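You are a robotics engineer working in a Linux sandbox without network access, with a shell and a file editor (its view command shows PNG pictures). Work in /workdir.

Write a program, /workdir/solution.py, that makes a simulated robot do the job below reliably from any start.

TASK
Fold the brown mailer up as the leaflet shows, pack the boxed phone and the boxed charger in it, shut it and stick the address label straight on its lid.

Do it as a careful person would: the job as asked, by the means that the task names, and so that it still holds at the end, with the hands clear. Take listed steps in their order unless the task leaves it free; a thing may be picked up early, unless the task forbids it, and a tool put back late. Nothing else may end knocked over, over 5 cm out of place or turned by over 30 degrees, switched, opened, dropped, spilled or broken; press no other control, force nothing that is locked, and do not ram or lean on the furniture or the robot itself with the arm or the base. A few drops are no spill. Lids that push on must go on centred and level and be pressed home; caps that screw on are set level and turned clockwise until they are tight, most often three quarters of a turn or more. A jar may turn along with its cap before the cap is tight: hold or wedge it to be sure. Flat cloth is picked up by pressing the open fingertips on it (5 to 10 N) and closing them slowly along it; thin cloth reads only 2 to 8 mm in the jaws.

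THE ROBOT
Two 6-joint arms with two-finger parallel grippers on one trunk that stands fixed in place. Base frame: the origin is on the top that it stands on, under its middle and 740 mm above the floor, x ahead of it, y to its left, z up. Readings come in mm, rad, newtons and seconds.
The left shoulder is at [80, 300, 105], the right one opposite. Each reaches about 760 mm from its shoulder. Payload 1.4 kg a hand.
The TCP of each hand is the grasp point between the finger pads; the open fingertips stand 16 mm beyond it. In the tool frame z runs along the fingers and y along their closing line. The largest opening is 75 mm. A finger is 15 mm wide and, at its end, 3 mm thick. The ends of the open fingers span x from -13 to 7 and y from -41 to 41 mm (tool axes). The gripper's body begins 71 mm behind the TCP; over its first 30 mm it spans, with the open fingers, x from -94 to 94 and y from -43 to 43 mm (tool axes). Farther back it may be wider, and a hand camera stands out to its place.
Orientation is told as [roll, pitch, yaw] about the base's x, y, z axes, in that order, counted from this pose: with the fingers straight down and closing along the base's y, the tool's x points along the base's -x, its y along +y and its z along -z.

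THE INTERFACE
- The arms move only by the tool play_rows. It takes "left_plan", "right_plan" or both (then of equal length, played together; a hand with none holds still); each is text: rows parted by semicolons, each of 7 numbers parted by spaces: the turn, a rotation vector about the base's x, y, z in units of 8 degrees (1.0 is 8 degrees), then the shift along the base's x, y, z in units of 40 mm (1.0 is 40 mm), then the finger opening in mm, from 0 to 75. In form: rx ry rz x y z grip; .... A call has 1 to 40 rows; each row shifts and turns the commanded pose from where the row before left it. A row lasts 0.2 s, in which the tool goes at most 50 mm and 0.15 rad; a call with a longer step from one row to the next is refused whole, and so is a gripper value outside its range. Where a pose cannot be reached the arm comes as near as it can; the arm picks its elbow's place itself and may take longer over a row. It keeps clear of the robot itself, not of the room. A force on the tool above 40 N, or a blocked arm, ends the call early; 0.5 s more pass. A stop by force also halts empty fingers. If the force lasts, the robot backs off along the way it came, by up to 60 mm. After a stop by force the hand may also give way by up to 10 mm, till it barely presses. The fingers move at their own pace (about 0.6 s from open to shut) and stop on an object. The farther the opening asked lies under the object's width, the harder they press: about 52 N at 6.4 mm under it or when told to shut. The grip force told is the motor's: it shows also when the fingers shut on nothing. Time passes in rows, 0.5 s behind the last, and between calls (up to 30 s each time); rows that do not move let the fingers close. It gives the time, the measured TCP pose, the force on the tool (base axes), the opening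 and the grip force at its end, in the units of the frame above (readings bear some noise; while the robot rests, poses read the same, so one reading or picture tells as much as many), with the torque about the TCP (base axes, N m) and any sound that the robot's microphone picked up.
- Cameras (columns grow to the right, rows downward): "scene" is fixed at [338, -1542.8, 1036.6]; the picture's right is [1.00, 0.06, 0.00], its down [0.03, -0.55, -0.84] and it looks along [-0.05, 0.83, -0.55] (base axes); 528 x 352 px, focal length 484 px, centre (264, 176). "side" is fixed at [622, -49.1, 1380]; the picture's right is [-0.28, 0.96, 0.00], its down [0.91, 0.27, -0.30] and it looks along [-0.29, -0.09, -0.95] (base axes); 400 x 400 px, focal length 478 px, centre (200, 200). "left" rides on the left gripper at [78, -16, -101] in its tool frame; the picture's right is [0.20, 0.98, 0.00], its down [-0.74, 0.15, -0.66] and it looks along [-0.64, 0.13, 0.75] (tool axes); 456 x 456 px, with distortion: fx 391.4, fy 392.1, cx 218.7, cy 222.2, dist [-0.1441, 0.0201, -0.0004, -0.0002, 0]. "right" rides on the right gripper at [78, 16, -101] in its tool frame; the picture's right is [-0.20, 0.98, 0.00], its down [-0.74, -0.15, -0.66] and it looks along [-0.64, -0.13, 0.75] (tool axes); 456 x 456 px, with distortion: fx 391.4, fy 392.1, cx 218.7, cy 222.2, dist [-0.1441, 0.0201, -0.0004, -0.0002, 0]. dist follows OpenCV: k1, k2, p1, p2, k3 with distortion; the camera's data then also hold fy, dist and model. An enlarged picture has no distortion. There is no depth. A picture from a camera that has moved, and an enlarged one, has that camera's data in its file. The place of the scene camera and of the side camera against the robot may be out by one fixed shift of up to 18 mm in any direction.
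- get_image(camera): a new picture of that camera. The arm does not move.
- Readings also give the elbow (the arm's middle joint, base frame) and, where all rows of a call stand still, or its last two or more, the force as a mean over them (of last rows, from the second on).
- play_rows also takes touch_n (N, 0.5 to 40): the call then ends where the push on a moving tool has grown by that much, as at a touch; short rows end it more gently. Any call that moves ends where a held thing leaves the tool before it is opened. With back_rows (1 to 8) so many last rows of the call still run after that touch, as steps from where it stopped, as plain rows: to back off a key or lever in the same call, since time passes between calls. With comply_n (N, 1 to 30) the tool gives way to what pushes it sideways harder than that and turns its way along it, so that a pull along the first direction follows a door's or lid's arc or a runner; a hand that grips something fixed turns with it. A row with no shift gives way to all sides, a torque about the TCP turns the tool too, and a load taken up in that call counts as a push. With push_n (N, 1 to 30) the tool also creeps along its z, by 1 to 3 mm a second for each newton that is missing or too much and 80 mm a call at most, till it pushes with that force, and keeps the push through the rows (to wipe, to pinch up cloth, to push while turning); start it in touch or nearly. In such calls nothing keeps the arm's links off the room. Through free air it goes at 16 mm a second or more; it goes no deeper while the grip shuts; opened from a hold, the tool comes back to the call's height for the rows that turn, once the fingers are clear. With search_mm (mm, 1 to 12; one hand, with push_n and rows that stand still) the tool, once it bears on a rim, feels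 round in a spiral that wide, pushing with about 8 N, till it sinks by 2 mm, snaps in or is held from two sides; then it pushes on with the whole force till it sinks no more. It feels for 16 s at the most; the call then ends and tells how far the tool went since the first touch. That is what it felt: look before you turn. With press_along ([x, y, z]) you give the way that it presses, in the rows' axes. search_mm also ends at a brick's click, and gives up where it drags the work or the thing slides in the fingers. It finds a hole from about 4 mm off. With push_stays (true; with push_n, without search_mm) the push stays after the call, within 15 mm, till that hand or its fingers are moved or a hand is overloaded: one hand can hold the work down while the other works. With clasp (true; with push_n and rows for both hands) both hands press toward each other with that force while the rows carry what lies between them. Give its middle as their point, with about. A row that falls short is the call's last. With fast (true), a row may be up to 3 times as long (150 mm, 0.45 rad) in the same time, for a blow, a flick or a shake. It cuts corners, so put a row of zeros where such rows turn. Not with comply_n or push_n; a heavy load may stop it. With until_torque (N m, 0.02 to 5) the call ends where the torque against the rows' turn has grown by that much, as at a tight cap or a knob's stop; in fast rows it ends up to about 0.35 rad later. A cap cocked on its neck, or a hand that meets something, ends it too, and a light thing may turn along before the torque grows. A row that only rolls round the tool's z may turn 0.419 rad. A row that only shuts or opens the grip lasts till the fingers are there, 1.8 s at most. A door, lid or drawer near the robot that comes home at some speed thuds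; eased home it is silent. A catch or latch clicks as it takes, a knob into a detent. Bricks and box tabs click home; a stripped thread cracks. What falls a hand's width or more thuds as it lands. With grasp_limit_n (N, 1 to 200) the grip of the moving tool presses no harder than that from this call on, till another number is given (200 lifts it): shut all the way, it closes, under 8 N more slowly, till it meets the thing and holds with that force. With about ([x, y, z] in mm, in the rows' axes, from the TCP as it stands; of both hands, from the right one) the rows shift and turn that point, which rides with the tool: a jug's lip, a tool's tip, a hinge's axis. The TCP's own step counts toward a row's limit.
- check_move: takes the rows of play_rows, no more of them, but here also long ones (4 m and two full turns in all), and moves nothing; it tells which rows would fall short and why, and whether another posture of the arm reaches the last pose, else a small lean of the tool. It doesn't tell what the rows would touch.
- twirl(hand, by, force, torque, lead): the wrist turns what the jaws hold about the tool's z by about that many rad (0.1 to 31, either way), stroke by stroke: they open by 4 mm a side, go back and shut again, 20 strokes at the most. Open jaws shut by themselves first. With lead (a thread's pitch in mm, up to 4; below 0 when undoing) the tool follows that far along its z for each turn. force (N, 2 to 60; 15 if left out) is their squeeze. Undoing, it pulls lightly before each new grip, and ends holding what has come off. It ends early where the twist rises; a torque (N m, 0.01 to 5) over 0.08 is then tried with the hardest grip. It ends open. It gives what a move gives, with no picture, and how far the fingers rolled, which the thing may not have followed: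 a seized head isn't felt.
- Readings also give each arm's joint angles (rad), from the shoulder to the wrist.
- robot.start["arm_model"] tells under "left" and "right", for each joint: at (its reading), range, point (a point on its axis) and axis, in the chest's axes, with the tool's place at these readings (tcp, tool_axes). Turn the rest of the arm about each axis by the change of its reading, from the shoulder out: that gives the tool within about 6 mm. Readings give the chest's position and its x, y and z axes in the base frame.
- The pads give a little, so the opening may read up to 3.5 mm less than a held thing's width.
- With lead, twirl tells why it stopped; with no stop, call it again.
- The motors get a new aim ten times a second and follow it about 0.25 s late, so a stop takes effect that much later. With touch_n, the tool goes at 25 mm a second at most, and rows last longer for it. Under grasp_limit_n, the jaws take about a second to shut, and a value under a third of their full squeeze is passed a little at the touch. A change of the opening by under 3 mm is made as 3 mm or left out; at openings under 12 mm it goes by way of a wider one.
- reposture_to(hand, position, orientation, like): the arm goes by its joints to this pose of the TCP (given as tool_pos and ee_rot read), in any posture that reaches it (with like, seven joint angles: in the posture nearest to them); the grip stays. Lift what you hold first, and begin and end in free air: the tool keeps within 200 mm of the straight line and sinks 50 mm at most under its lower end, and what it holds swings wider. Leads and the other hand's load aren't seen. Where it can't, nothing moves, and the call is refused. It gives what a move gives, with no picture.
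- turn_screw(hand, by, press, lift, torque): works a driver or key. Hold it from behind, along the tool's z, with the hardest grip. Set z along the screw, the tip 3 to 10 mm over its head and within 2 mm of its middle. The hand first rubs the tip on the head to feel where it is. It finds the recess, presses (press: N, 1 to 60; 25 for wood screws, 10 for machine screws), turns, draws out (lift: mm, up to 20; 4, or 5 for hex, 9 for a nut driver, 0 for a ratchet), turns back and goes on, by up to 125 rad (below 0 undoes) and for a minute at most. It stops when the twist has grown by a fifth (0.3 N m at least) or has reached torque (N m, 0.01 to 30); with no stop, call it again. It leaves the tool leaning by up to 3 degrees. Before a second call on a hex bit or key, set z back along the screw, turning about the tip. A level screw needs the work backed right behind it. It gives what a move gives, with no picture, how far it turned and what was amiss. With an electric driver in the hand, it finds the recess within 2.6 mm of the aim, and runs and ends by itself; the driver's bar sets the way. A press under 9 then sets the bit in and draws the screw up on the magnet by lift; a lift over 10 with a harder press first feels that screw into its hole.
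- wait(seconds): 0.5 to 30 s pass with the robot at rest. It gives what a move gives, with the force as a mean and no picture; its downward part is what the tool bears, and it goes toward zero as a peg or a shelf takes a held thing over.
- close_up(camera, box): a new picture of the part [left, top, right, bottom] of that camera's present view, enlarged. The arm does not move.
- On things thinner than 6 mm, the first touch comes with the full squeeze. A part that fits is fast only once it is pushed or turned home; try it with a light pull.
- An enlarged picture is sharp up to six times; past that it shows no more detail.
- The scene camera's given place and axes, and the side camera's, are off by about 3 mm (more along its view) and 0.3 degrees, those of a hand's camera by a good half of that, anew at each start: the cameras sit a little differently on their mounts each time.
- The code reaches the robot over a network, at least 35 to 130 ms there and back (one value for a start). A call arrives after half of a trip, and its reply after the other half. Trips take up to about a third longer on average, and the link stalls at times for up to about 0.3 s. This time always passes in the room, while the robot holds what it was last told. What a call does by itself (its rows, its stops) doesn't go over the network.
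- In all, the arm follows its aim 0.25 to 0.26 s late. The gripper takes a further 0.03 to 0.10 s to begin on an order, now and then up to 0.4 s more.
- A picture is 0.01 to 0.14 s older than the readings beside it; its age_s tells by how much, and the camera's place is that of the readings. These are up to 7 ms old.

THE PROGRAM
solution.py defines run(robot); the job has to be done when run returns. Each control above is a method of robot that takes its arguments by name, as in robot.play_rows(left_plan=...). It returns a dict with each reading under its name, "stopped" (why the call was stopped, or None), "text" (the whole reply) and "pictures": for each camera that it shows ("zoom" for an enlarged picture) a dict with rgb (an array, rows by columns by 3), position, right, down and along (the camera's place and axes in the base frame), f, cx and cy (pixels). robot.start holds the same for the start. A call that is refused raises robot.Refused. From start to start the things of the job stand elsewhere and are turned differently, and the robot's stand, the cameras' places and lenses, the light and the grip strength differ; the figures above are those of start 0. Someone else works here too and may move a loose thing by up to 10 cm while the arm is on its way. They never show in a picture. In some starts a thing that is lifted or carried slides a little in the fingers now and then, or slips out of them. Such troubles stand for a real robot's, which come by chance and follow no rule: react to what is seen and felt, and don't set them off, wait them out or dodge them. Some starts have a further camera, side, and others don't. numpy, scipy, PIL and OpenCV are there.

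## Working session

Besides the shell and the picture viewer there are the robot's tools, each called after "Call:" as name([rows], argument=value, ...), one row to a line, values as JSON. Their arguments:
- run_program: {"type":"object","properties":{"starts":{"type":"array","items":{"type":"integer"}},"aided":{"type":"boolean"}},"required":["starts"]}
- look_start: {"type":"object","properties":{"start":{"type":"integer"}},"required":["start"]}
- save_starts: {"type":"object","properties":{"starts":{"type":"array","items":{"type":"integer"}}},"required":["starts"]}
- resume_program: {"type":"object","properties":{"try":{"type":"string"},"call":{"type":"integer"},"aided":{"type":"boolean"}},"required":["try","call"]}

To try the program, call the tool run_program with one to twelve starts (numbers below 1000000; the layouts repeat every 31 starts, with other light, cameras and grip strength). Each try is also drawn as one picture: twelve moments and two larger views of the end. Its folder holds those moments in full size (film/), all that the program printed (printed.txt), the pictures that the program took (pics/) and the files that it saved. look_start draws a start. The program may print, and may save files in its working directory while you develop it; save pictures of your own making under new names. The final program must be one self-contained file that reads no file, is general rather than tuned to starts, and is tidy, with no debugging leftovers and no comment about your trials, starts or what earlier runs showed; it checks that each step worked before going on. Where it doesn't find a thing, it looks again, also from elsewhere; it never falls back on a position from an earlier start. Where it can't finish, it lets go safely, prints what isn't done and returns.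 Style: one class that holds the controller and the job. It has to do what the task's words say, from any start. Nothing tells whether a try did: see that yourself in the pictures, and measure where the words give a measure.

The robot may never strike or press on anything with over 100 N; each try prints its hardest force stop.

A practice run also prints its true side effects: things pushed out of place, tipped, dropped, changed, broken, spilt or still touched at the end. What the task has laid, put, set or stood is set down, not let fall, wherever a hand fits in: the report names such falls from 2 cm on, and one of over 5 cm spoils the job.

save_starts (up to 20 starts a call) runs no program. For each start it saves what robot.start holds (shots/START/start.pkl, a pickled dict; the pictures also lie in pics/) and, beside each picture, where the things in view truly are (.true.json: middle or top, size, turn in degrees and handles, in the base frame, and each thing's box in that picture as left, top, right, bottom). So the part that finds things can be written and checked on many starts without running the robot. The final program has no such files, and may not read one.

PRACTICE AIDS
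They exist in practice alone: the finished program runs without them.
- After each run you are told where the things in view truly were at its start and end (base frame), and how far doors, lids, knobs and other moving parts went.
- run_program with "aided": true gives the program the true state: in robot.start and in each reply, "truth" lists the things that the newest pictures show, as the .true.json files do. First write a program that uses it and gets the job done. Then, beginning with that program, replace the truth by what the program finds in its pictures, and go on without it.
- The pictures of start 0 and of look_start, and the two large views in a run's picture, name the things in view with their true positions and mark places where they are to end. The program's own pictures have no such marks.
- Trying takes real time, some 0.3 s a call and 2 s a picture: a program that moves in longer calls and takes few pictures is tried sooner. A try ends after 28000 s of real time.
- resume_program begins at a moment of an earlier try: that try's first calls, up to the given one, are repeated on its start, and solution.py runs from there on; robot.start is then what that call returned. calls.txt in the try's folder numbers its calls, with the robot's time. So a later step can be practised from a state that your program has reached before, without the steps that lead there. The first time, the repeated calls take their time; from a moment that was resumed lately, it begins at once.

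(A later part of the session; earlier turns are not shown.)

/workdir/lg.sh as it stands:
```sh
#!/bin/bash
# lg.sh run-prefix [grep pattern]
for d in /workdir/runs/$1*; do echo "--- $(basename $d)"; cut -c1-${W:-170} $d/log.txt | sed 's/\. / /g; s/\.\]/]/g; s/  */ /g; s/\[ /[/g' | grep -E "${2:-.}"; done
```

```bash
cd /workdir; W=220 ./lg.sh 116_start417 | grep -A22 "pack the phone"; W=220 ./lg.sh 116_start429; W=260 ./lg.sh 116_start433 | sed -n '/fold a back ear/,$p'
```

```text
== 14 pack the phone #428 977s
#428 977s carry r[66 55 36] to [345 -35 46]
 T#438 1030s [343 -30 47] 
 at #442 1035s True [0.3 3.4 -0.5
 SETBACK #446 1042s RuntimeError('the phone slipped from the fingers') attempt:1932>pack:1807>pick_up:1793>move:2112>move:544>take:2034>take:488
 T#448 1042s [343 -30 47] 
 seek phone #448 1042s
 -> True #451 1048s charger [-0.2 1.4 -0.7] label [0.5 2 -0.5] phone [1 1.9 0.5]
 at #456 1056s True [1 3.5 0.2
#460 1065s do r cost 0.1/0.1
 >> #461 1071s right hand out of reach: row 22 (row 22: the arm can't take that pose from this posture; short by 12.0 mm and 0.017 rad)
 T#472 1094s [343 -30 47] 
== 15 pack the charger #473 1098s
 at #478 1106s True [0.3 0.4 -0.5
#482 1113s do r cost 0.1/0.1
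 SETBACK #483 1118s RuntimeError('the charger slipped from the fingers') attempt:1932>pack:1808>follow:2128>follow:1471>travel:709>move:2112>move:544>take:2034>take:488
 >> #484 1122s heard: thud
 T#487 1123s [343 -30 47] 
 seek charger #487 1123s
 -> False #513 1196s label [0.5 2 -0.5]
 SETBACK #513 1196s RuntimeError('the charger was not found') attempt:1922>find_again:1812>require:327
 T#517 1211s [343 -30 47] 
 seek charger #517 1211s
--- 116_start429
 T#49 85s survey [310 -238 -9] 
 edge 415 wall 436 phone [-1.1 0.8 -0.1] charger [-1.9 1.3 -0.2] label [0.9 0.6 -0.3]
== 1 raise the front wall #50 100s
#50 100s do r cost 6.2/1.3 hold [-20 100 7] z [0.1 -0.2 -1 ]
 T#67 138s [306 -240 -11] front=58
== 2 raise the back wall #68 141s
#68 141s carry r[86 -55 36] to [321 -209 -111]
 T#79 166s [318 -208 -111] 
#79 166s do l cost 1.7/0.8 hold [33 -0 7] z [-0.2 0 -1 ]
 T#98 215s [318 -207 -111] back=50
== 3 crease the back wall #99 218s
#99 218s do l cost 0.7/0.0 hold [33 0 7] z [-0.2 0 -1 ]
 T#136 287s q0.72,0.71,0.71 [317 -207 -111] back=89 lid=-30(-8) flap=-1(-37) be+=-40 w+=0(+9) be-=-40(-29)
== 4 crease the front wall #137 292s
#137 292s do r cost 2.1/0.0 hold [-22 -25 7] z [0 0.4 -0.9]
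 SETBACK #140 299s RuntimeError('the mailer was moved') attempt:1932>follow:2128>follow:1467>set_hold:2096>set_hold:1449>require:327
 T#155 324s q0.50,0.60,0.00 [230 -553 -110] err [54 111 20] back=124(-55) lid=-21(-15) flap=0(-22) be+=-36(-5) w+=0(+7) fe-=1(+6) be-=-35(-9) w-=0(+37)
== 5 crease the back wall #156 333s
#156 333s do l cost 1.4/0.0 hold [33 -0 7] z [-0.2 -0 -1 ]
 SETBACK #159 337s RuntimeError('the mailer was moved') attempt:1932>follow:2128>follow:1467>set_hold:2096>set_hold:1449>require:327
 T#173 362s q0.37,0.40,0.65 [182 -553 -102] back=90(+19) lid=-25(-35) flap=1(-61) w+=0(+8) be-=-36(-9) w-=0(+12)
== 6 crease the front wall #174 367s
 SETBACK #174 367s RuntimeError('the arms find no way to do it') attempt:1931>require:327
 T#189 388s q0.62,0.61,0.69 [182 -553 -102] back=90(+12) lid=-25(-26) flap=1(+20) be-=-36(-8) w-=0(+13)
 SETBACK #189 388s RuntimeError('the arms find no way to do it') attempt:1931>require:327
 T#202 412s q0.62,0.74,0.80 [182 -553 -102] lid=-25(-9) flap=1(+20) w-=0(+5)
 SETBACK #202 412s RuntimeError('the arms find no way to do it') attempt:1931>require:327
 T#209 425s q0.66,0.79 [182 -553 -102] flap=1(+6) w+=0(+5)
 SETBACK #209 425s RuntimeError('the arms find no way to do it') attempt:1931>require:327
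 T#218 443s q0.61,0.79 [182 -553 -102] flap=1(+7) w+=0(+6)
 SETBACK #218 443s RuntimeError('the arms find no way to do it') attempt:1931>require:327
 T#223 454s q0.79 [182 -553 -102] flap=1(+8) w+=0(+7) w-=0(+6)
 SETBACK #223 454s RuntimeError('the arms find no way to do it') attempt:1931>require:327
NOTE Giving up: cannot crease the front wall: the arms find no way to do it.
NOTE Not done: folding the mailer, packing the phone, packing the charger, shutting the mailer, sticking the label on straight.
end #223 454s real 638 cpu 108
== 6 fold a back ear in #185 427s
#185 427s do r cost 1.3/0.0 hold [10 -55 7] z [0 0 -1]
 T#205 480s [318 -68 -150] be+=88 be-=-36(-6)
== 7 roll a side wall in #206 483s
#206 483s do r cost 0.9/0.0 hold [10 -40 7] z [0 0 -1]
 >> #224 530s stopped in row 2 (right hand): the held thing left the tool
 >> #226 533s stopped in row 2 (right hand): the held thing left the tool
 >> #235 550s stopped in row 5 (right hand): the held thing left the tool
 latch [103 28] F3 w23.5 | [103 28] F3 w23.5 | [105 26] F22 w9.2 front=89 i+=114 r+=66 o+=90 be+=90 | [106 23] F10 w10.2 | [106 14] F9 w10.5 | [105 10] F3 w23.5 | [103 27] F-2 w23.8 box[0 2 0] i+=104 r+=62 | [106 26] F17 w9.0 | [10
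 T#259 580s [318 -69 -150] err [-1 2 -1] front=89 lid=-34 o+=52 r+=44(-32) i+=69(+30) be-=-35(-7)
#259 580s do r cost 0.6/0.0 hold [10 -40 7] z [0 0 -1]
 latch [104 28] F2 w22.8 | [104 28] F1 w22.5 | [106 26] F23 w9.0 box[0 2 1] i+=119 r+=61 o+=90 be+=90 | [107 22] F10 w10.0 | [107 14] F8 w10.2 | [105 12] F3 w24.2 | [105 29] F-3 w24.2 box[0 2 1] i+=108 r+=58 | [106 28] F19 w9.0 
 T#300 651s [318 -69 -150] err [-1 2 -1] r+=43(-36) i+=70(+33) be-=-35(-7)
#300 651s do r cost 0.6/0.0 hold [10 -40 7] z [0 0 -1]
 >> #319 693s stopped in row 5 (right hand): the held thing left the tool
 latch [104 28] F3 w22.0 | [104 28] F3 w22.0 | [106 25] F23 w9.2 box[0 3 1] i+=120 r+=59 o+=90 be+=90 | [107 22] F10 w10.2 | [107 13] F10 w10.8 | [106 12] F3 w23.5 | [103 28] F-3 w23.8 box[0 3 1] i+=108 r+=57 | [106 27] F18 w9.2
 T#343 724s [318 -69 -151] r+=42(-35) i+=70(+33) be-=-34(-8)
#343 724s do r cost 0.5/0.0 hold [10 -40 7] z [0 0 -1]
 latch [102 27] F1 w22.2 | [102 27] F1 w22.2 | [106 26] F21 w9.0 i+=121 r+=59 o+=90 be+=90 | [106 23] F11 w10.0 | [106 14] F10 w10.5 | [104 10] F3 w24.5 | [103 28] F-2 w24.5 i+=107 r+=57 | [106 27] F16 w9.0 | [106 24] F9 w10.0 | [1
 T#384 799s [318 -69 -151] r+=42(-35) i+=70(+33) be-=-34(-8)
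#384 799s do r cost 0.4/0.0 hold [10 -40 7] z [0 0 -1]
 >> #404 841s stopped in row 3 (right hand): the held thing left the tool
 latch [103 27] F1 w22.5 | [103 27] F2 w22.5 | [107 26] F23 w9.2 i+=120 r+=60 o+=90 be+=90 back=83 | [107 22] F15 w10.2 | [107 14] F9 w10.5 | [106 11] F3 w23.5 | [103 28] F-2 w23.5 box[1 3 -0] i+=108 r+=58 | [106 27] F15 w9.0 | [
 T#428 873s [318 -70 -151] err [-1 3 0] r+=43(-33) i+=70(+30) be-=-34(-8)
#428 873s do r cost 0.5/0.0 hold [10 -40 7] z [0 0 -1]
 >> #442 902s stopped in row 2 (right hand): the held thing left the tool
 latch [104 27] F3 w22.5 | [104 27] F3 w22.5 | [106 25] F24 w9.2 box[0 3 -0] i+=121 r+=59 o+=90 be+=90 | [107 21] F11 w10.2 | [107 12] F10 w11.0 | [105 10] F3 w23.8 | [103 27] F-4 w23.8 box[0 3 -0] i+=108 r+=57 | [106 26] F1
 T#471 947s [318 -70 -151] err [-1 2 0] r+=42(-32) i+=70(+29) be-=-34(-8)
NOTE Giving up: cannot roll a side wall in: six tries failed.
NOTE Not done: folding the mailer, packing the phone, packing the charger, shutting the mailer, sticking the label on straight.
end #471 947s real 1292 cpu 67
```

```bash
cd /workdir; cp -r src old/src_ctx14a; wc -l src/*.py; cat src/g_fold.py
```

```text
   354 src/a_head.py
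   223 src/b_arm.py
   135 src/c_plan.py
   197 src/d_see.py
   185 src/e_find.py
   143 src/e_look.py
   289 src/f_place.py
   202 src/g_fold.py
   269 src/h_job.py
   146 src/z_dev.py
  2143 total

    # ---------------------------------------------------------------- folding

    def riding(self, name, folds, place, axes, give, **more):
        """A stop that is given in the flat blank's frame and rides with a panel."""
        panel = panel_poses({**self.folds, **folds})[name]
        return stop(apply(panel, place), panel[:3, :3] @ axes, give, folds, **more)

    def bear(self, end, task):
        """Press a leaning wall nearly flat and keep it there, so that it springs back to upright."""
        for _ in range(14):
            force = rotate(inverse(self.box), self.force(task.hand))
            tip = apply(inverse(self.box), self.tip(task.hand)) + GIVE_PER_N * force
            angle = bearing(vec(end * tip[0] - 66.4, tip[2] - CARD / 2))
            if angle > 153 or norm(force) > 34:
                break
            along, across = vec(end * cos(angle), 0, sin(angle)), vec(-end * sin(angle), 0, cos(angle))
            ahead = min(7, 160 - angle) * across + np.clip(force @ along / 2, -4, 4) * along
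            if not self.nudge(task.hand, rotate(self.box, ahead), step=4):
                break
        self.wait(10)

    def front_ways(self):
        """Hook a fingertip under the front wall, where it hangs over the table's edge, and raise it."""
        for side, y in product(SIDES, (-80, -45, 45, 80)):
            def at(place, angle):
                return stop(place, tool_axes(180, 0.3 * angle - 35, side * (45 - 0.1 * angle)), (10, 10, 10),
                            {'front': angle}, point=(6, 0, 16))
            stops = [at(place, 0) for place in ((160, y, 30), (150, y, -15), (116, y, -15))]
            stops += [at(wall_point(1, a, 48, y) - (14 * sin(a), 0, 1.5), a) for a in range(0, 121, 20)]
            stops[-1].then = self.pause(2)
            stops += [at(wall_point(1, 80, 60, y, 12), 68), at(wall_point(1, 70, 85, y, 25), 68)]
            yield way(stops, FRONT, brace((-20, y / 2, 7), (25, 60)), abs(y) / 60, {'front': 62})

    def back_ways(self):
        """Hook a fingertip under the flap, where it hangs over the table's edge, and raise lid and back wall as one.

        A lid that has given way at its own crease stands clear, and the fingertip goes under the wall itself.
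        """
        radius, aside = (224, 57) if self.folds['lid'] < 35 else (44, 82)
        for side, lean in product(SIDES, (0, 15, 30)):
            def at(place, angle):
                return stop(place, pitched_axes(side, lean, -56), (10, 10, 10), {'back': angle})
            y = -side * aside
            stops = [at((-66.4 - radius - out, y, z), 0) for out, z in ((58, 28), (48, -15), (0, -15))]
            stops += [at(wall_point(-1, a, radius, y, 2), a) for a in range(5, 111, 15)]
            stops[-1].then = self.pause(3)
            stops += [at(wall_point(-1, 85, radius, y, 5), 85), at(wall_point(-1, 65, radius + 10, y, 40), 62)]
            yield way(stops, BACK, LID_BRACE, lean / 20, {'back': 62})

    def crease_ways(self, end):
        """Fold a raised wall far over from its outer face."""
        name, radius = WALLS[end], 55 - 5 * end
        for side, lean, y in product(SIDES, (0, 20), (-25, 25)):
            def at(angle, behind, fold=90):
                return stop(wall_point(end, angle, radius, y, behind), pitched_axes(side, lean, 52 * end), (10, 12, 12),
                            {name: min(angle, fold)})
            start = self.folds[name]
            stops = [at(start + 10, 45, start), *[at(angle, -2) for angle in np.linspace(start, 135, 5)]]
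            stops[-1].then, stops[-1].folds[name] = partial(self.bear, end), 120 + 30 * end
            stops += [at(130, 2), at(105, 2), at(80, 2), at(80, 30)]
            touched, hold = (FRONT, brace((-22, y, 7), (8, 30))) if end > 0 else (BACK, LID_BRACE)
            yield way(stops, touched, hold, lean / 20, dict(zip(touched, (92, -38, -38, -28))))

    def ear_ways(self, end, side):
        """Push an ear round from its outer face, far beyond square."""
        name = (WALLS[end] + ' ear', side)
        start = min(0, self.folds[name])

        def at(angle, radius=50, height=None, behind=4, fold=None, **more):
            height = height or np.interp(angle, (60, 130), (16, 24))
            place = apply(panel_poses({WALLS[end]: 90, name: angle})[name],
                          (end * (66.4 + height), side * (104.8 + radius), -behind))
            roll = side * np.interp(fold or angle, (60, 130), (52, 25))
            return stop(place, rolled_axes(20, roll), (10, 15, 20), **more)

        stops = [at(start, 60, 70, 32), at(start, behind=28), *map(at, np.linspace(start, 150, 8)[:-1]),
                 at(150, firm=15, then=self.pause(10)), at(125), at(100), at(80, 50, 75, fold=130)]
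        yield way(stops, [name], brace((10, -40 * side, 7), (20, 30)), result={name: 90})

    def side_ways(self, side):
        """Raise a side from beyond the table's edge, and roll its inner wall down with one finger on each wall."""
        walls = [(part, side) for part in ('outer', 'rim', 'inner')]

        def at(x, y, z, roll=54, **more):
            return stop((x, side * y, z), rolled_axes(25, side * roll), (0, 12 + roll / 7, 0), **more)

        def around(inner, outer, **more):
            return astride(*[vec(15, side * y, z) for y, z in (inner, outer)], rolled_axes(25, 0), **more)

        stops = [at(end * x, 94, z) for end in SIDES for x, z in ((54, 82), (52, 53), (28, 51), (26, 82))]
        stops += [at(-42, 265, 30), at(-42, 260, -12), at(-42, 212, -12)]
        stops += [at(min(15, 1.2 * a - 42), 108.2 + 103 * cos(a) - 14 * sin(a) * (a < 60), 1.5 + 103 * sin(a))
                  for a in (10, 30, 50, 70, 88)]
        tips = [((84, 94), (124, 54)), ((84, 78), (114, 50)), ((91, 68), (111, 50)), ((94, 57), (110, 46)),
                ((95, 51), (110, 43))]
        if self.folds['outer', side] > 25:
            stops = [around((160, 130), (203, 69)), around((120, 86), (163, 25)), around((97, 97), (140, 36))]
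            tips = [((84, 90), (122, 44)), ((80, 72), (113, 42)), ((80, 52), (111, 40)), ((90, 46), (110, 38))]
        stops += [around(inner, outer, firm=15) for inner, outer in tips]
        stops[-1].then = self.crease_rim
        stops += [around((88, 30), (111, 28), firm=5),
                  at(15, 105.5, 27, -5, opening=24, firm=1, then=self.latch), at(15, 105, 95, 0, opening=30)]
        yield way(stops, walls + [('front ear', side), ('back ear', side)], brace((10, -40 * side, 7), (20, 30)),
                  result=dict(zip(walls, (90, 81, 99))))

    def roll(self, side, task):
        self.heard = ''
        self.follow(task)
        if 'click' in self.heard:
            latched = {**dict.fromkeys((*task.way.skip, *WALLS.values()), 90), **task.way.result}
            self.folds.update(latched)
            self.fast.update(latched)

    def crease_rim(self, task):
        """Wedge the fingers down over a double wall, so that it keeps its fold at the top and not further down."""
        self.move(task.hand, grip=0, rest=6, grasp_limit_n=10)
        on_wall = self.opening(task.hand) > 3
        if on_wall and self.nudge(task.hand, vec(0, 0, -18), step=2):
            self.wait(5)
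        self.move(task.hand, grip=24, grasp_limit_n=200)
        require(on_wall, 'the fingers slipped off the side wall')

    def latch(self, task):
        """Squeeze a double wall until its tabs are over their slots, then ease the grip and stroke it down."""
        hand, start = task.hand, self.aim[task.hand]
        for depth, squeeze in ((0, 6), (3, 3)):
            if 'click' in self.heard:
                break
            self.move(hand, raised(start, depth), step=4)
            self.move(hand, raised(start, depth - 8), grip=0, step=2)
            self.move(hand, rest=4, grasp_limit_n=squeeze)
            if 'click' not in self.heard:
                self.move(hand, raised(start, -18), step=2)
            self.move(hand, grip=24, rest=2, grasp_limit_n=200)

    def flap_ways(self):
        """Pinch the flap from its end and turn it far over."""
        start, lid = self.folds['flap'], self.folds['lid']
        for side, slant in product(SIDES, (65, 50)):
            axes = axes_along(vec(cos(slant), -side * sin(slant), 0), vec(sin(slant), side * cos(slant), 0))

            def at(angle, opening=0, back=0, then=None):
                return self.riding('flap', {'flap': angle, 'lid': lid - angle / 10},
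                                   (-273, 45 * side, 1.5) - back * axes[:, 2], axes,
                                   (10, 15, 10) if back else (0, 5, 0), opening=opening, then=then)
            stops = [at(start, 36, 70), at(start, 36), *map(at, np.linspace(start, 122, 8)[:-1]),
                     at(122, then=self.pause(10)), at(105), at(88), at(70), at(70, 30), at(70, 30, 62)]
            yield way(stops, ['flap', 'lid'], brace((20, -55 * side, 7), (10, 15)), (65 - slant) / 15, {'flap': 70})

    def wing_ways(self, side):
        """Push a wing round with one finger, and nip it nearly flat against the lid with the other behind the lid."""
        name = ('wing', side)
        for camera, slant in product(SIDES, (80, 62)):
            axes = axes_along(vec(cos(slant), -side * sin(slant), 0), camera * vec(sin(slant), side * cos(slant), 0))

            def at(out, height, opening=60, tilt=8, sway=0, **more):
                place = (np.interp(out, (-20, 20), (-195, -168)), side * (96.4 + out), height - opening / 2)
                return self.riding('lid', {'lid': self.folds['lid'] + sway}, place,
                                   rotation((side * tilt, 0, 0)) @ axes, (6, 8, 0), opening=opening, **more)

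            stops = [at(85, -22), at(40, -18), at(35, 14, sway=12, firm=12), at(24, 27, sway=12, firm=12),
                     at(10, 37, sway=7)]
            if self.folds[name] > 45:
                stops = [at(70, 36)]
            stops += [at(-12, 37), at(-32, 28, 40, 4), at(-36, 6, 12, 0, firm=1, then=self.pause(4)),
                      at(-32, 28, 40, 4), at(-5, 34), at(30, 34), at(70, 34)]
            yield way(stops, [name, 'lid'], brace((-25, 30 * side, 7), (15, 40)), (80 - slant) / 18, {name: 92})

    def shut_ways(self):
        """Curl the flap in between the open fingers and press the lid down, with the other hand behind the mailer.

        A lid that stands open is creased first. The fingertip then bears on the root of the flap and toward the
        lid's crease, which holds the mailer down.
        """
        start, flap = 90 - self.folds['lid'], self.folds['flap']
        for side, lean in product(SIDES, (0, 14, 28)):
            def over(rise, above=2, then=None):
                pitch, short = np.interp(rise, (20, 110), (-5, -20)), np.interp(rise, (80, 115), (7, -2))
                place = flap_point(rise, flap, 14, above, short) - 14 * vec(cos(pitch), 0, -sin(pitch))
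                return stop(place, pitched_axes(side, lean, pitch), (8, 15, 15), {'lid': 90 - rise}, 28, then=then)

            def around(rise, curl=120, above=0, slope=None, opening=None, **more):
                first = lid_point(rise, 32, 1.5 + above)
                span = flap_point(rise, curl, 36) - first
                if slope is not None:
                    span = (opening or norm(span)) * vec(cos(slope), 0, sin(slope))
                return astride(first, first + span, pitched_axes(side, lean, 0), folds={'lid': 90 - rise}, **more)

            crease = [over(start, 30), *map(over, np.linspace(start, 14, 8)[:-1]), over(14, then=self.pause(6)),
                      over(26), over(40), over(52, 25)] if start > 65 else []
            rest = 51 if crease else start
            stops = [*crease, around(rest, above=25, slope=rest - 48, opening=75)]
            stops += [around(rise, curl, firm=25)
                      for rise, curl in ((38, flap), (37, 92), (34, 120), (26, 120), (19, 120))]
            stops += [around(17, slope=-15, firm=1), around(10, slope=5, firm=25),
                      around(1, slope=5, firm=25, then=lambda task: self.press(task.hand, 8, 6)),
                      around(1, above=40, slope=5)]
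            hold = brace((-70, 0, 36), (0, 40), pitched_axes(*grid(SIDES, (0, 20, 35), [-35]).T), force=0,
                         skip=['back'], start=len(crease))
            yield way(stops, ['front', *LID], hold, lean / 12, {'lid': 39} if crease else SHUT,
                      until=len(crease) or None, loose=True)
```

```bash
cd /workdir; cat src/h_job.py
```

```text
    # ---------------------------------------------------------------- packing and labelling

    def best_grasp(self, name, hand, grasps, costs, opening, offsets):
        """Which of some grasps on a thing suits a hand best, also when shifted by each offset, and its cost."""
        if name not in self.things:
            return None, np.inf
        poses = self.things[name] @ shift([(0, 0, 0), *offsets])[:, None] @ grasps
        costs = costs + self.trouble(hand, poses, np.array(self.room_blocks([name])), opening, margin=4).max(0)
        best = costs.argmin()
        return Record(grasp=grasps[best], balls=self.balls_at(hand, poses[0, best], opening)), costs[best]

    def come_near(self, name, hand, near, opening):
        """Take a hand to a pose in a thing's frame, and return that frame as it is seen from there."""
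        was = self.things[name]
        self.make_room(hand, [was @ near])
        self.travel(hand, was @ near, opening)
        top = apply(was, [(0, 0, SIZES[name][2])])
        views = [self.snap(hand), *[self.zoom(camera, top, 170) for camera in self.fixed_cameras]]
        if not self.find_thing(name, views, was):
            frame = self.settle_thing(name, views, was)[1]
            in_sight = self.support(views, lambda view: self.thing_outline(name, frame, view))
            require(len(in_sight) > 15 and in_sight.mean() > 0.7, f'the {name} is not where it was')
            self.place_thing(name, frame)
        require(norm(((self.things[name] - was) @ near)[:3, 3]) < 12, f'the {name} was moved')
        return self.things[name]

    def take_up(self, name, task, centres, radius):
        """Note that a hand holds a thing, which some balls in the thing's frame stand for."""
        grasp = task.way.fetch.grasp
        self.held = Record(name=name, hand=task.hand, way=task.way, origin=self.things.pop(name) @ grasp,
                           load=vec(*apply(inverse(grasp), centres).T, radius))

    def pack_ways(self, name):
        """Set a boxed thing across the mailer's floor, or on the phone.

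        Fingers that come to it somewhat askew pull it square as they shut.
        """
        base, width = CARD + SIZES['phone'][2] * (name != 'phone'), SIZES[name][1]
        roll, twist, along, end = grid((0, -10, 10), (0, -14, 14), (10, 0, 20, -10, -20), SIDES).T
        for hand, lean in product(HANDS, (0, -10, 10, -20, 20, 30, 40, 48)):
            height = max(5, abs(lean) / 5)
            grasps = tip_pose(tool_axes(90 - 90 * end + twist, lean, roll), vec(along * end, 0, height))
            costs = (abs(roll) + abs(twist)) / 6 + abs(along - 9) / 20
            fetch, cost = self.best_grasp(name, hand, grasps, costs, width + 19, [(0, 0, 55)])
            for side in SIDES if cost < 2 * GOOD else ():
                def at(z, give, opening=width - 6, then=None):
                    aside = apply(fetch.grasp, TIP)[0] * np.sign(fetch.grasp[0, 0]) + 5
                    return stop((5, side * aside, z + height), tool_axes(90 * side, lean), give, opening=opening,
                                then=then)
                stops = [at(90, (10, 12, 0)), at(57, (4, 6, 0)), at(base + 3, (0, 0, 0), then=self.set_down),
                         at(base + 23, (2, 3, 0), width + 12), at(75, (10, 12, 0), width + 12)]
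                yield way(stops, LID[2:], cost=cost + abs(lean) / 14, hands=[hand], fetch=fetch, loose=True)

    def pick_up(self, name, task):
        """Take a boxed thing by its long sides."""
        hand, grasp, (length, width, _) = task.hand, task.way.fetch.grasp, SIZES[name]
        goal = self.come_near(name, hand, raised(backed(grasp, 25), 25), width + 19) @ grasp
        if self.move(hand, backed(goal, 25), goal, step=8):
            self.strain(hand, goal, 8, within=1.5)
        if norm(self.tip(hand) - apply(goal, TIP)) < 8:
            self.move(hand, grip=width - 6, rest=2)
        if self.grasps(hand, name):
            self.take_up(name, task, vec(np.linspace(-0.5, 0.5, 5) * (length - width / 2), 0, 9), width / 2)
        self.move(hand, backed(goal, 25), raised(backed(goal, 25), 35), step=8,
                  grip=None if self.held else width + 19)
        require(self.held, f'the fingers missed the {name}')

    def set_down(self, task):
        """Lower the held thing until it is borne, and let go of it."""
        require(self.held, 'the hand is empty')
        self.move(task.hand, rest=3, push_n=3, press_along=[0, 0, -1])
        name, self.held = self.held.name, None
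        self.finished.add(name)
        self.move(task.hand, grip=SIZES[name][1] + 12)

    def pack(self, name, task):
        if not self.held:
            self.pick_up(name, task)
        self.follow(task)

    def find_again(self, name):
        """Find a thing that has been lost from sight; one that has slipped into the mailer may stay there."""
        require(self.seek(name), f'the {name} was not found')
        corners = apply(inverse(self.box) @ self.things[name], grid((-0.5, 0.5), (-0.5, 0.5), [0]) * SIZES[name])
        if name != 'label' and (abs(corners[:, :2]) < (70, 106)).all():
            self.finished.add(name)
            del self.things[name]

    def label_ways(self):
        """Lay the label on the lid from the edge that the fingers hold; the other hand sticks it down.

        A label that is held by a corner turns a little as it flattens, so it starts turned the other way.
        """
        for hand, side, slant in product(HANDS, SIDES, (0, 20)):
            def grasp(tilt, height):
                axes = rotation((0, 0, -side * slant)) @ axes_along(vec(0, side * cos(tilt), -sin(tilt)), (-1, 0, 0))
                return tip_pose(axes, vec(36, -16 * side, height), (0, 0, 16))

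            grasps = np.array([grasp(tilt, 73) for tilt in range(25, 50, 5)])
            fetch, cost = self.best_grasp('label', hand, grasps, np.arange(5) / 5, 26, [(25, -25 * side, 5), PEEL[-1]])
            for tilt, yaw in product((28, 40), (0, 180)) if cost < 2 * GOOD else ():
                frame = flat_pose(0, LABEL_ASIDE, yaw + side * (1.5 + slant / 14)) @ shift((0, 0, 66))

                def at(x, y, z, give=(0, 0, 0), **more):
                    target = frame @ shift((x, -side * y, z)) @ grasp(tilt, 6)
                    return stop(apply(target, TIP), target[:3, :3], give, SHUT, **more)

                hang = 46 * sin(tilt)
                stops = [at(0, 0, 75, (15, 15, 15)),
                         at(0, 0, hang + 12, firm=8, then=partial(self.straighten, grasp(0, 66), frame)),
                         at(0, 0, hang + 6, firm=8), at(0, 0, hang - 8, firm=8),
                         at(0, 2, 0, firm=8, then=self.stick), at(0, 2, 5, opening=12, firm=1),
                         at(24, 32, 11, opening=12, firm=1), at(24, 32, 35, (10, 10, 10), opening=12)]
                hold = brace(apply(frame, (-18, 8 * side, 4)), (6, 6), force=5, skip=['lid'], start=4)
                yield way(stops, ['lid'], hold, cost + tilt / 14 - 2 + slant / 20, hands=[hand], fetch=fetch)

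    def straighten(self, grasp, goal, task):
        """See how the label lies in the fingers, and shift the stops that lay it on to make up for that."""
        frame, goal = self.tool(task.hand) @ inverse(grasp), task.box @ goal
        points = apply(frame, grid((-0.5, 0.5), (-0.5, 0.5), [1]) * SIZES['stuck label'])
        views = [self.zoom(camera, points) for camera in self.fixed_cameras]
        for attempt in range(3):
            views = [view for view in views if unit(apply(inverse(frame), view.eye[:3, 3]) - (0, 0, 66))[2] > 0.45]
            support, seen = self.settle_thing('stuck label', views, frame) if views else (0, frame)
            if support > 0.6:
                task.poses[:] = goal @ inverse(seen) @ frame @ inverse(goal) @ task.poses
                break
            views += self.watch(points) if attempt < 2 else []

    def stick(self, task):
        self.held = None
        with suppress(RuntimeError):
            self.set_hold(task)

    def label(self, task):
        """Pinch the label where it overhangs the feeder, peel it off, and lay it on."""
        if not self.held:
            hand, grasp = task.hand, task.way.fetch.grasp
            frame = self.come_near('label', hand, shift(vec(25, np.copysign(25, grasp[1, 3]), 5)) @ grasp, 30)
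            self.move(hand, frame @ grasp, step=6)
            self.strain(hand, frame @ grasp, 8, within=1)
            self.move(hand, grip=0, rest=2)
            self.move(hand, *frame @ shift(PEEL) @ grasp, step=4)
            self.take_up('label', task, [(-20, 0, 70), (15, 0, 70)], 38)
        self.follow(task)

    def rub_ways(self):
        """Press the label down from end to end."""
        frame = flat_pose(0, LABEL_ASIDE, 0) if self.label_place is None else self.label_place
        for camera, lean in product(range(0, 360, 90), (0, 20)):
            opening = 0 if camera % 180 else 30
            stops = [stop(apply(frame, (x, 0, z)), tool_axes(camera, lean), (0, 10, 25), opening=opening)
                     for x in range(-36, 37, 18) for z in (76, 59, 76)]
            stops[-1].then = lambda task: self.finished.add('rubbing')
            yield way([stop(stops[0].place + (0, 0, 30), stops[0].axes, (10, 10, 25)), *stops], ['lid'],
                      cost=lean / 10 + camera % 180 / 45)

    # ---------------------------------------------------------------- the job

    def stages(self):
        """The steps in their order; those of one stage are best done with the mailer in one place."""
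        def step(name, ways, done, run=self.follow, weight=5, thing=None):
            return Record(name=name, ways=lambda: list(ways()), done=done, run=run, weight=weight, thing=thing,
                          tries=0, moves=0)

        def fold(name, ways, hinge, least, weight=5, covered=lambda: False):
            new = step(name, ways, lambda: self.folds[hinge] > least - 3 * new.tries or covered(), weight=weight)
            return new

        yield [fold('raise the front wall', self.front_ways, 'front', 54)]
        yield [fold('raise the back wall', self.back_ways, 'back', 45),
               *[fold(f'crease the {WALLS[end]} wall', partial(self.crease_ways, end), WALLS[end], 83, 3 + 2 * end)
                 for end in (-1, 1)]]
        boxes, costs, _ = self.carries()
        for side in sorted(SIDES, key=lambda side: min(costs + self.outlook([*self.side_ways(side)], boxes, 9))):
            yield [*[fold(f'fold a {WALLS[end]} ear in', partial(self.ear_ways, end, side), (WALLS[end] + ' ear', side),
                          75, covered=lambda: self.folds['outer', side] > 25) for end in SIDES],
                   step('roll a side wall in', partial(self.side_ways, side), lambda: ('inner', side) in self.fast,
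                        partial(self.roll, side), 9)]
        yield [fold('fold the flap', self.flap_ways, 'flap', 54),
               *[fold('fold a wing', partial(self.wing_ways, side), ('wing', side), 80) for side in SIDES]]
        yield [*[step(f'pack the {name}', partial(self.pack_ways, name), partial(self.finished.issuperset, [name]),
                      partial(self.pack, name), 9, name) for name in ('phone', 'charger')],
               step('shut the lid', self.shut_ways, lambda: self.is_shut(self.folds), weight=12),
               step('stick the label on', self.label_ways, lambda: self.label_place is not None, self.label, 20,
                    'label'),
               step('press the label down', self.rub_ways, lambda: 'rubbing' in self.finished, weight=0)]

    def attempt(self, step, later):
        """Make one try at a step and look at the outcome, or else find what it needs or move the mailer for it."""
        if step.thing and step.thing not in self.things and not self.held:
            step.tries += 2
            return self.find_again(step.thing)
        ways = [self.held.way] if self.held else step.ways()
        task = self.best_task(ways, self.box, 5)
        cost = task.cost + np.min([self.prospect(later, self.box[None], margin) for margin in (5, 9)])
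        if cost > GOOD * (1 + step.moves) and step.moves < 6:
            bring = self.find_place(ways, later, min(cost, 2 * HOPELESS))
            if bring:
                step.moves += 1
                return bring()
        require(task.cost < HOPELESS, 'the arms find no way to do it')
        step.run(task)
        self.look(task.way.skip)
        step.tries += 1
        if step.done():
            self.crowded = 0

    def back_off(self):
        """Draw back each hand that is at the mailer or at a thing."""
        self.anchor(*HANDS)
        for hand in HANDS:
            if gaps(self.balls_now(hand)[:4], self.surroundings()).min() < 20:
                self.withdraw(hand, 50)

    def do_stage(self, stage):
        """Work on the first step of a stage that isn't seen to be done, until there is none.

        After a setback, the work goes on only once the mailer has been seen again.
        """
        setbacks, unsure = [], False
        while todo := [step for step in stage if not step.done()] or stage[-1:] * unsure:
            require(todo[0].tries < 6, f'cannot {todo[0].name}: six tries failed')
            require(len(setbacks) < 8, f'cannot {todo[0].name}: {setbacks and setbacks[-1]}')
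            try:
                if unsure:
                    self.back_off()
                    self.look(HINGES)
                else:
                    self.attempt(todo[0], todo[1:])
                unsure = False
            except self.failures as failure:
                setbacks.append(failure)
                unsure = True

    def let_go(self):
        """Put a held thing back where it was taken from, and take both hands clear."""
        self.back_off()
        if self.held:
            hand, origin = self.held.hand, self.held.origin
            self.travel(hand, raised(origin, 60))
            self.move(hand, origin, step=6)
            self.held = None
            self.move(hand, grip=self.opening(hand) + 15)
            self.withdraw(hand, 60)

    def undone(self):
        straight = 'rubbing' in self.finished and abs(wrap(yaw_of(self.label_place), 180)) < 6
        parts = {'folding the mailer': all(('inner', side) in self.fast for side in SIDES),
                 'packing the phone': 'phone' in self.finished, 'packing the charger': 'charger' in self.finished,
                 'shutting the mailer': self.is_shut(self.folds), 'sticking the label on straight': straight}
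        return [part for part, done in parts.items() if not done]

    def work(self):
        try:
            self.survey()
            for stage in self.stages():
                self.do_stage(stage)
        except Exception as failure:
            print(f'Giving up: {failure}.')
            with suppress(*self.failures):
                self.let_go()
        if self.undone():
            print(f'Not done: {", ".join(self.undone())}.')


def run(robot):
    MailerJob(robot).work()
```

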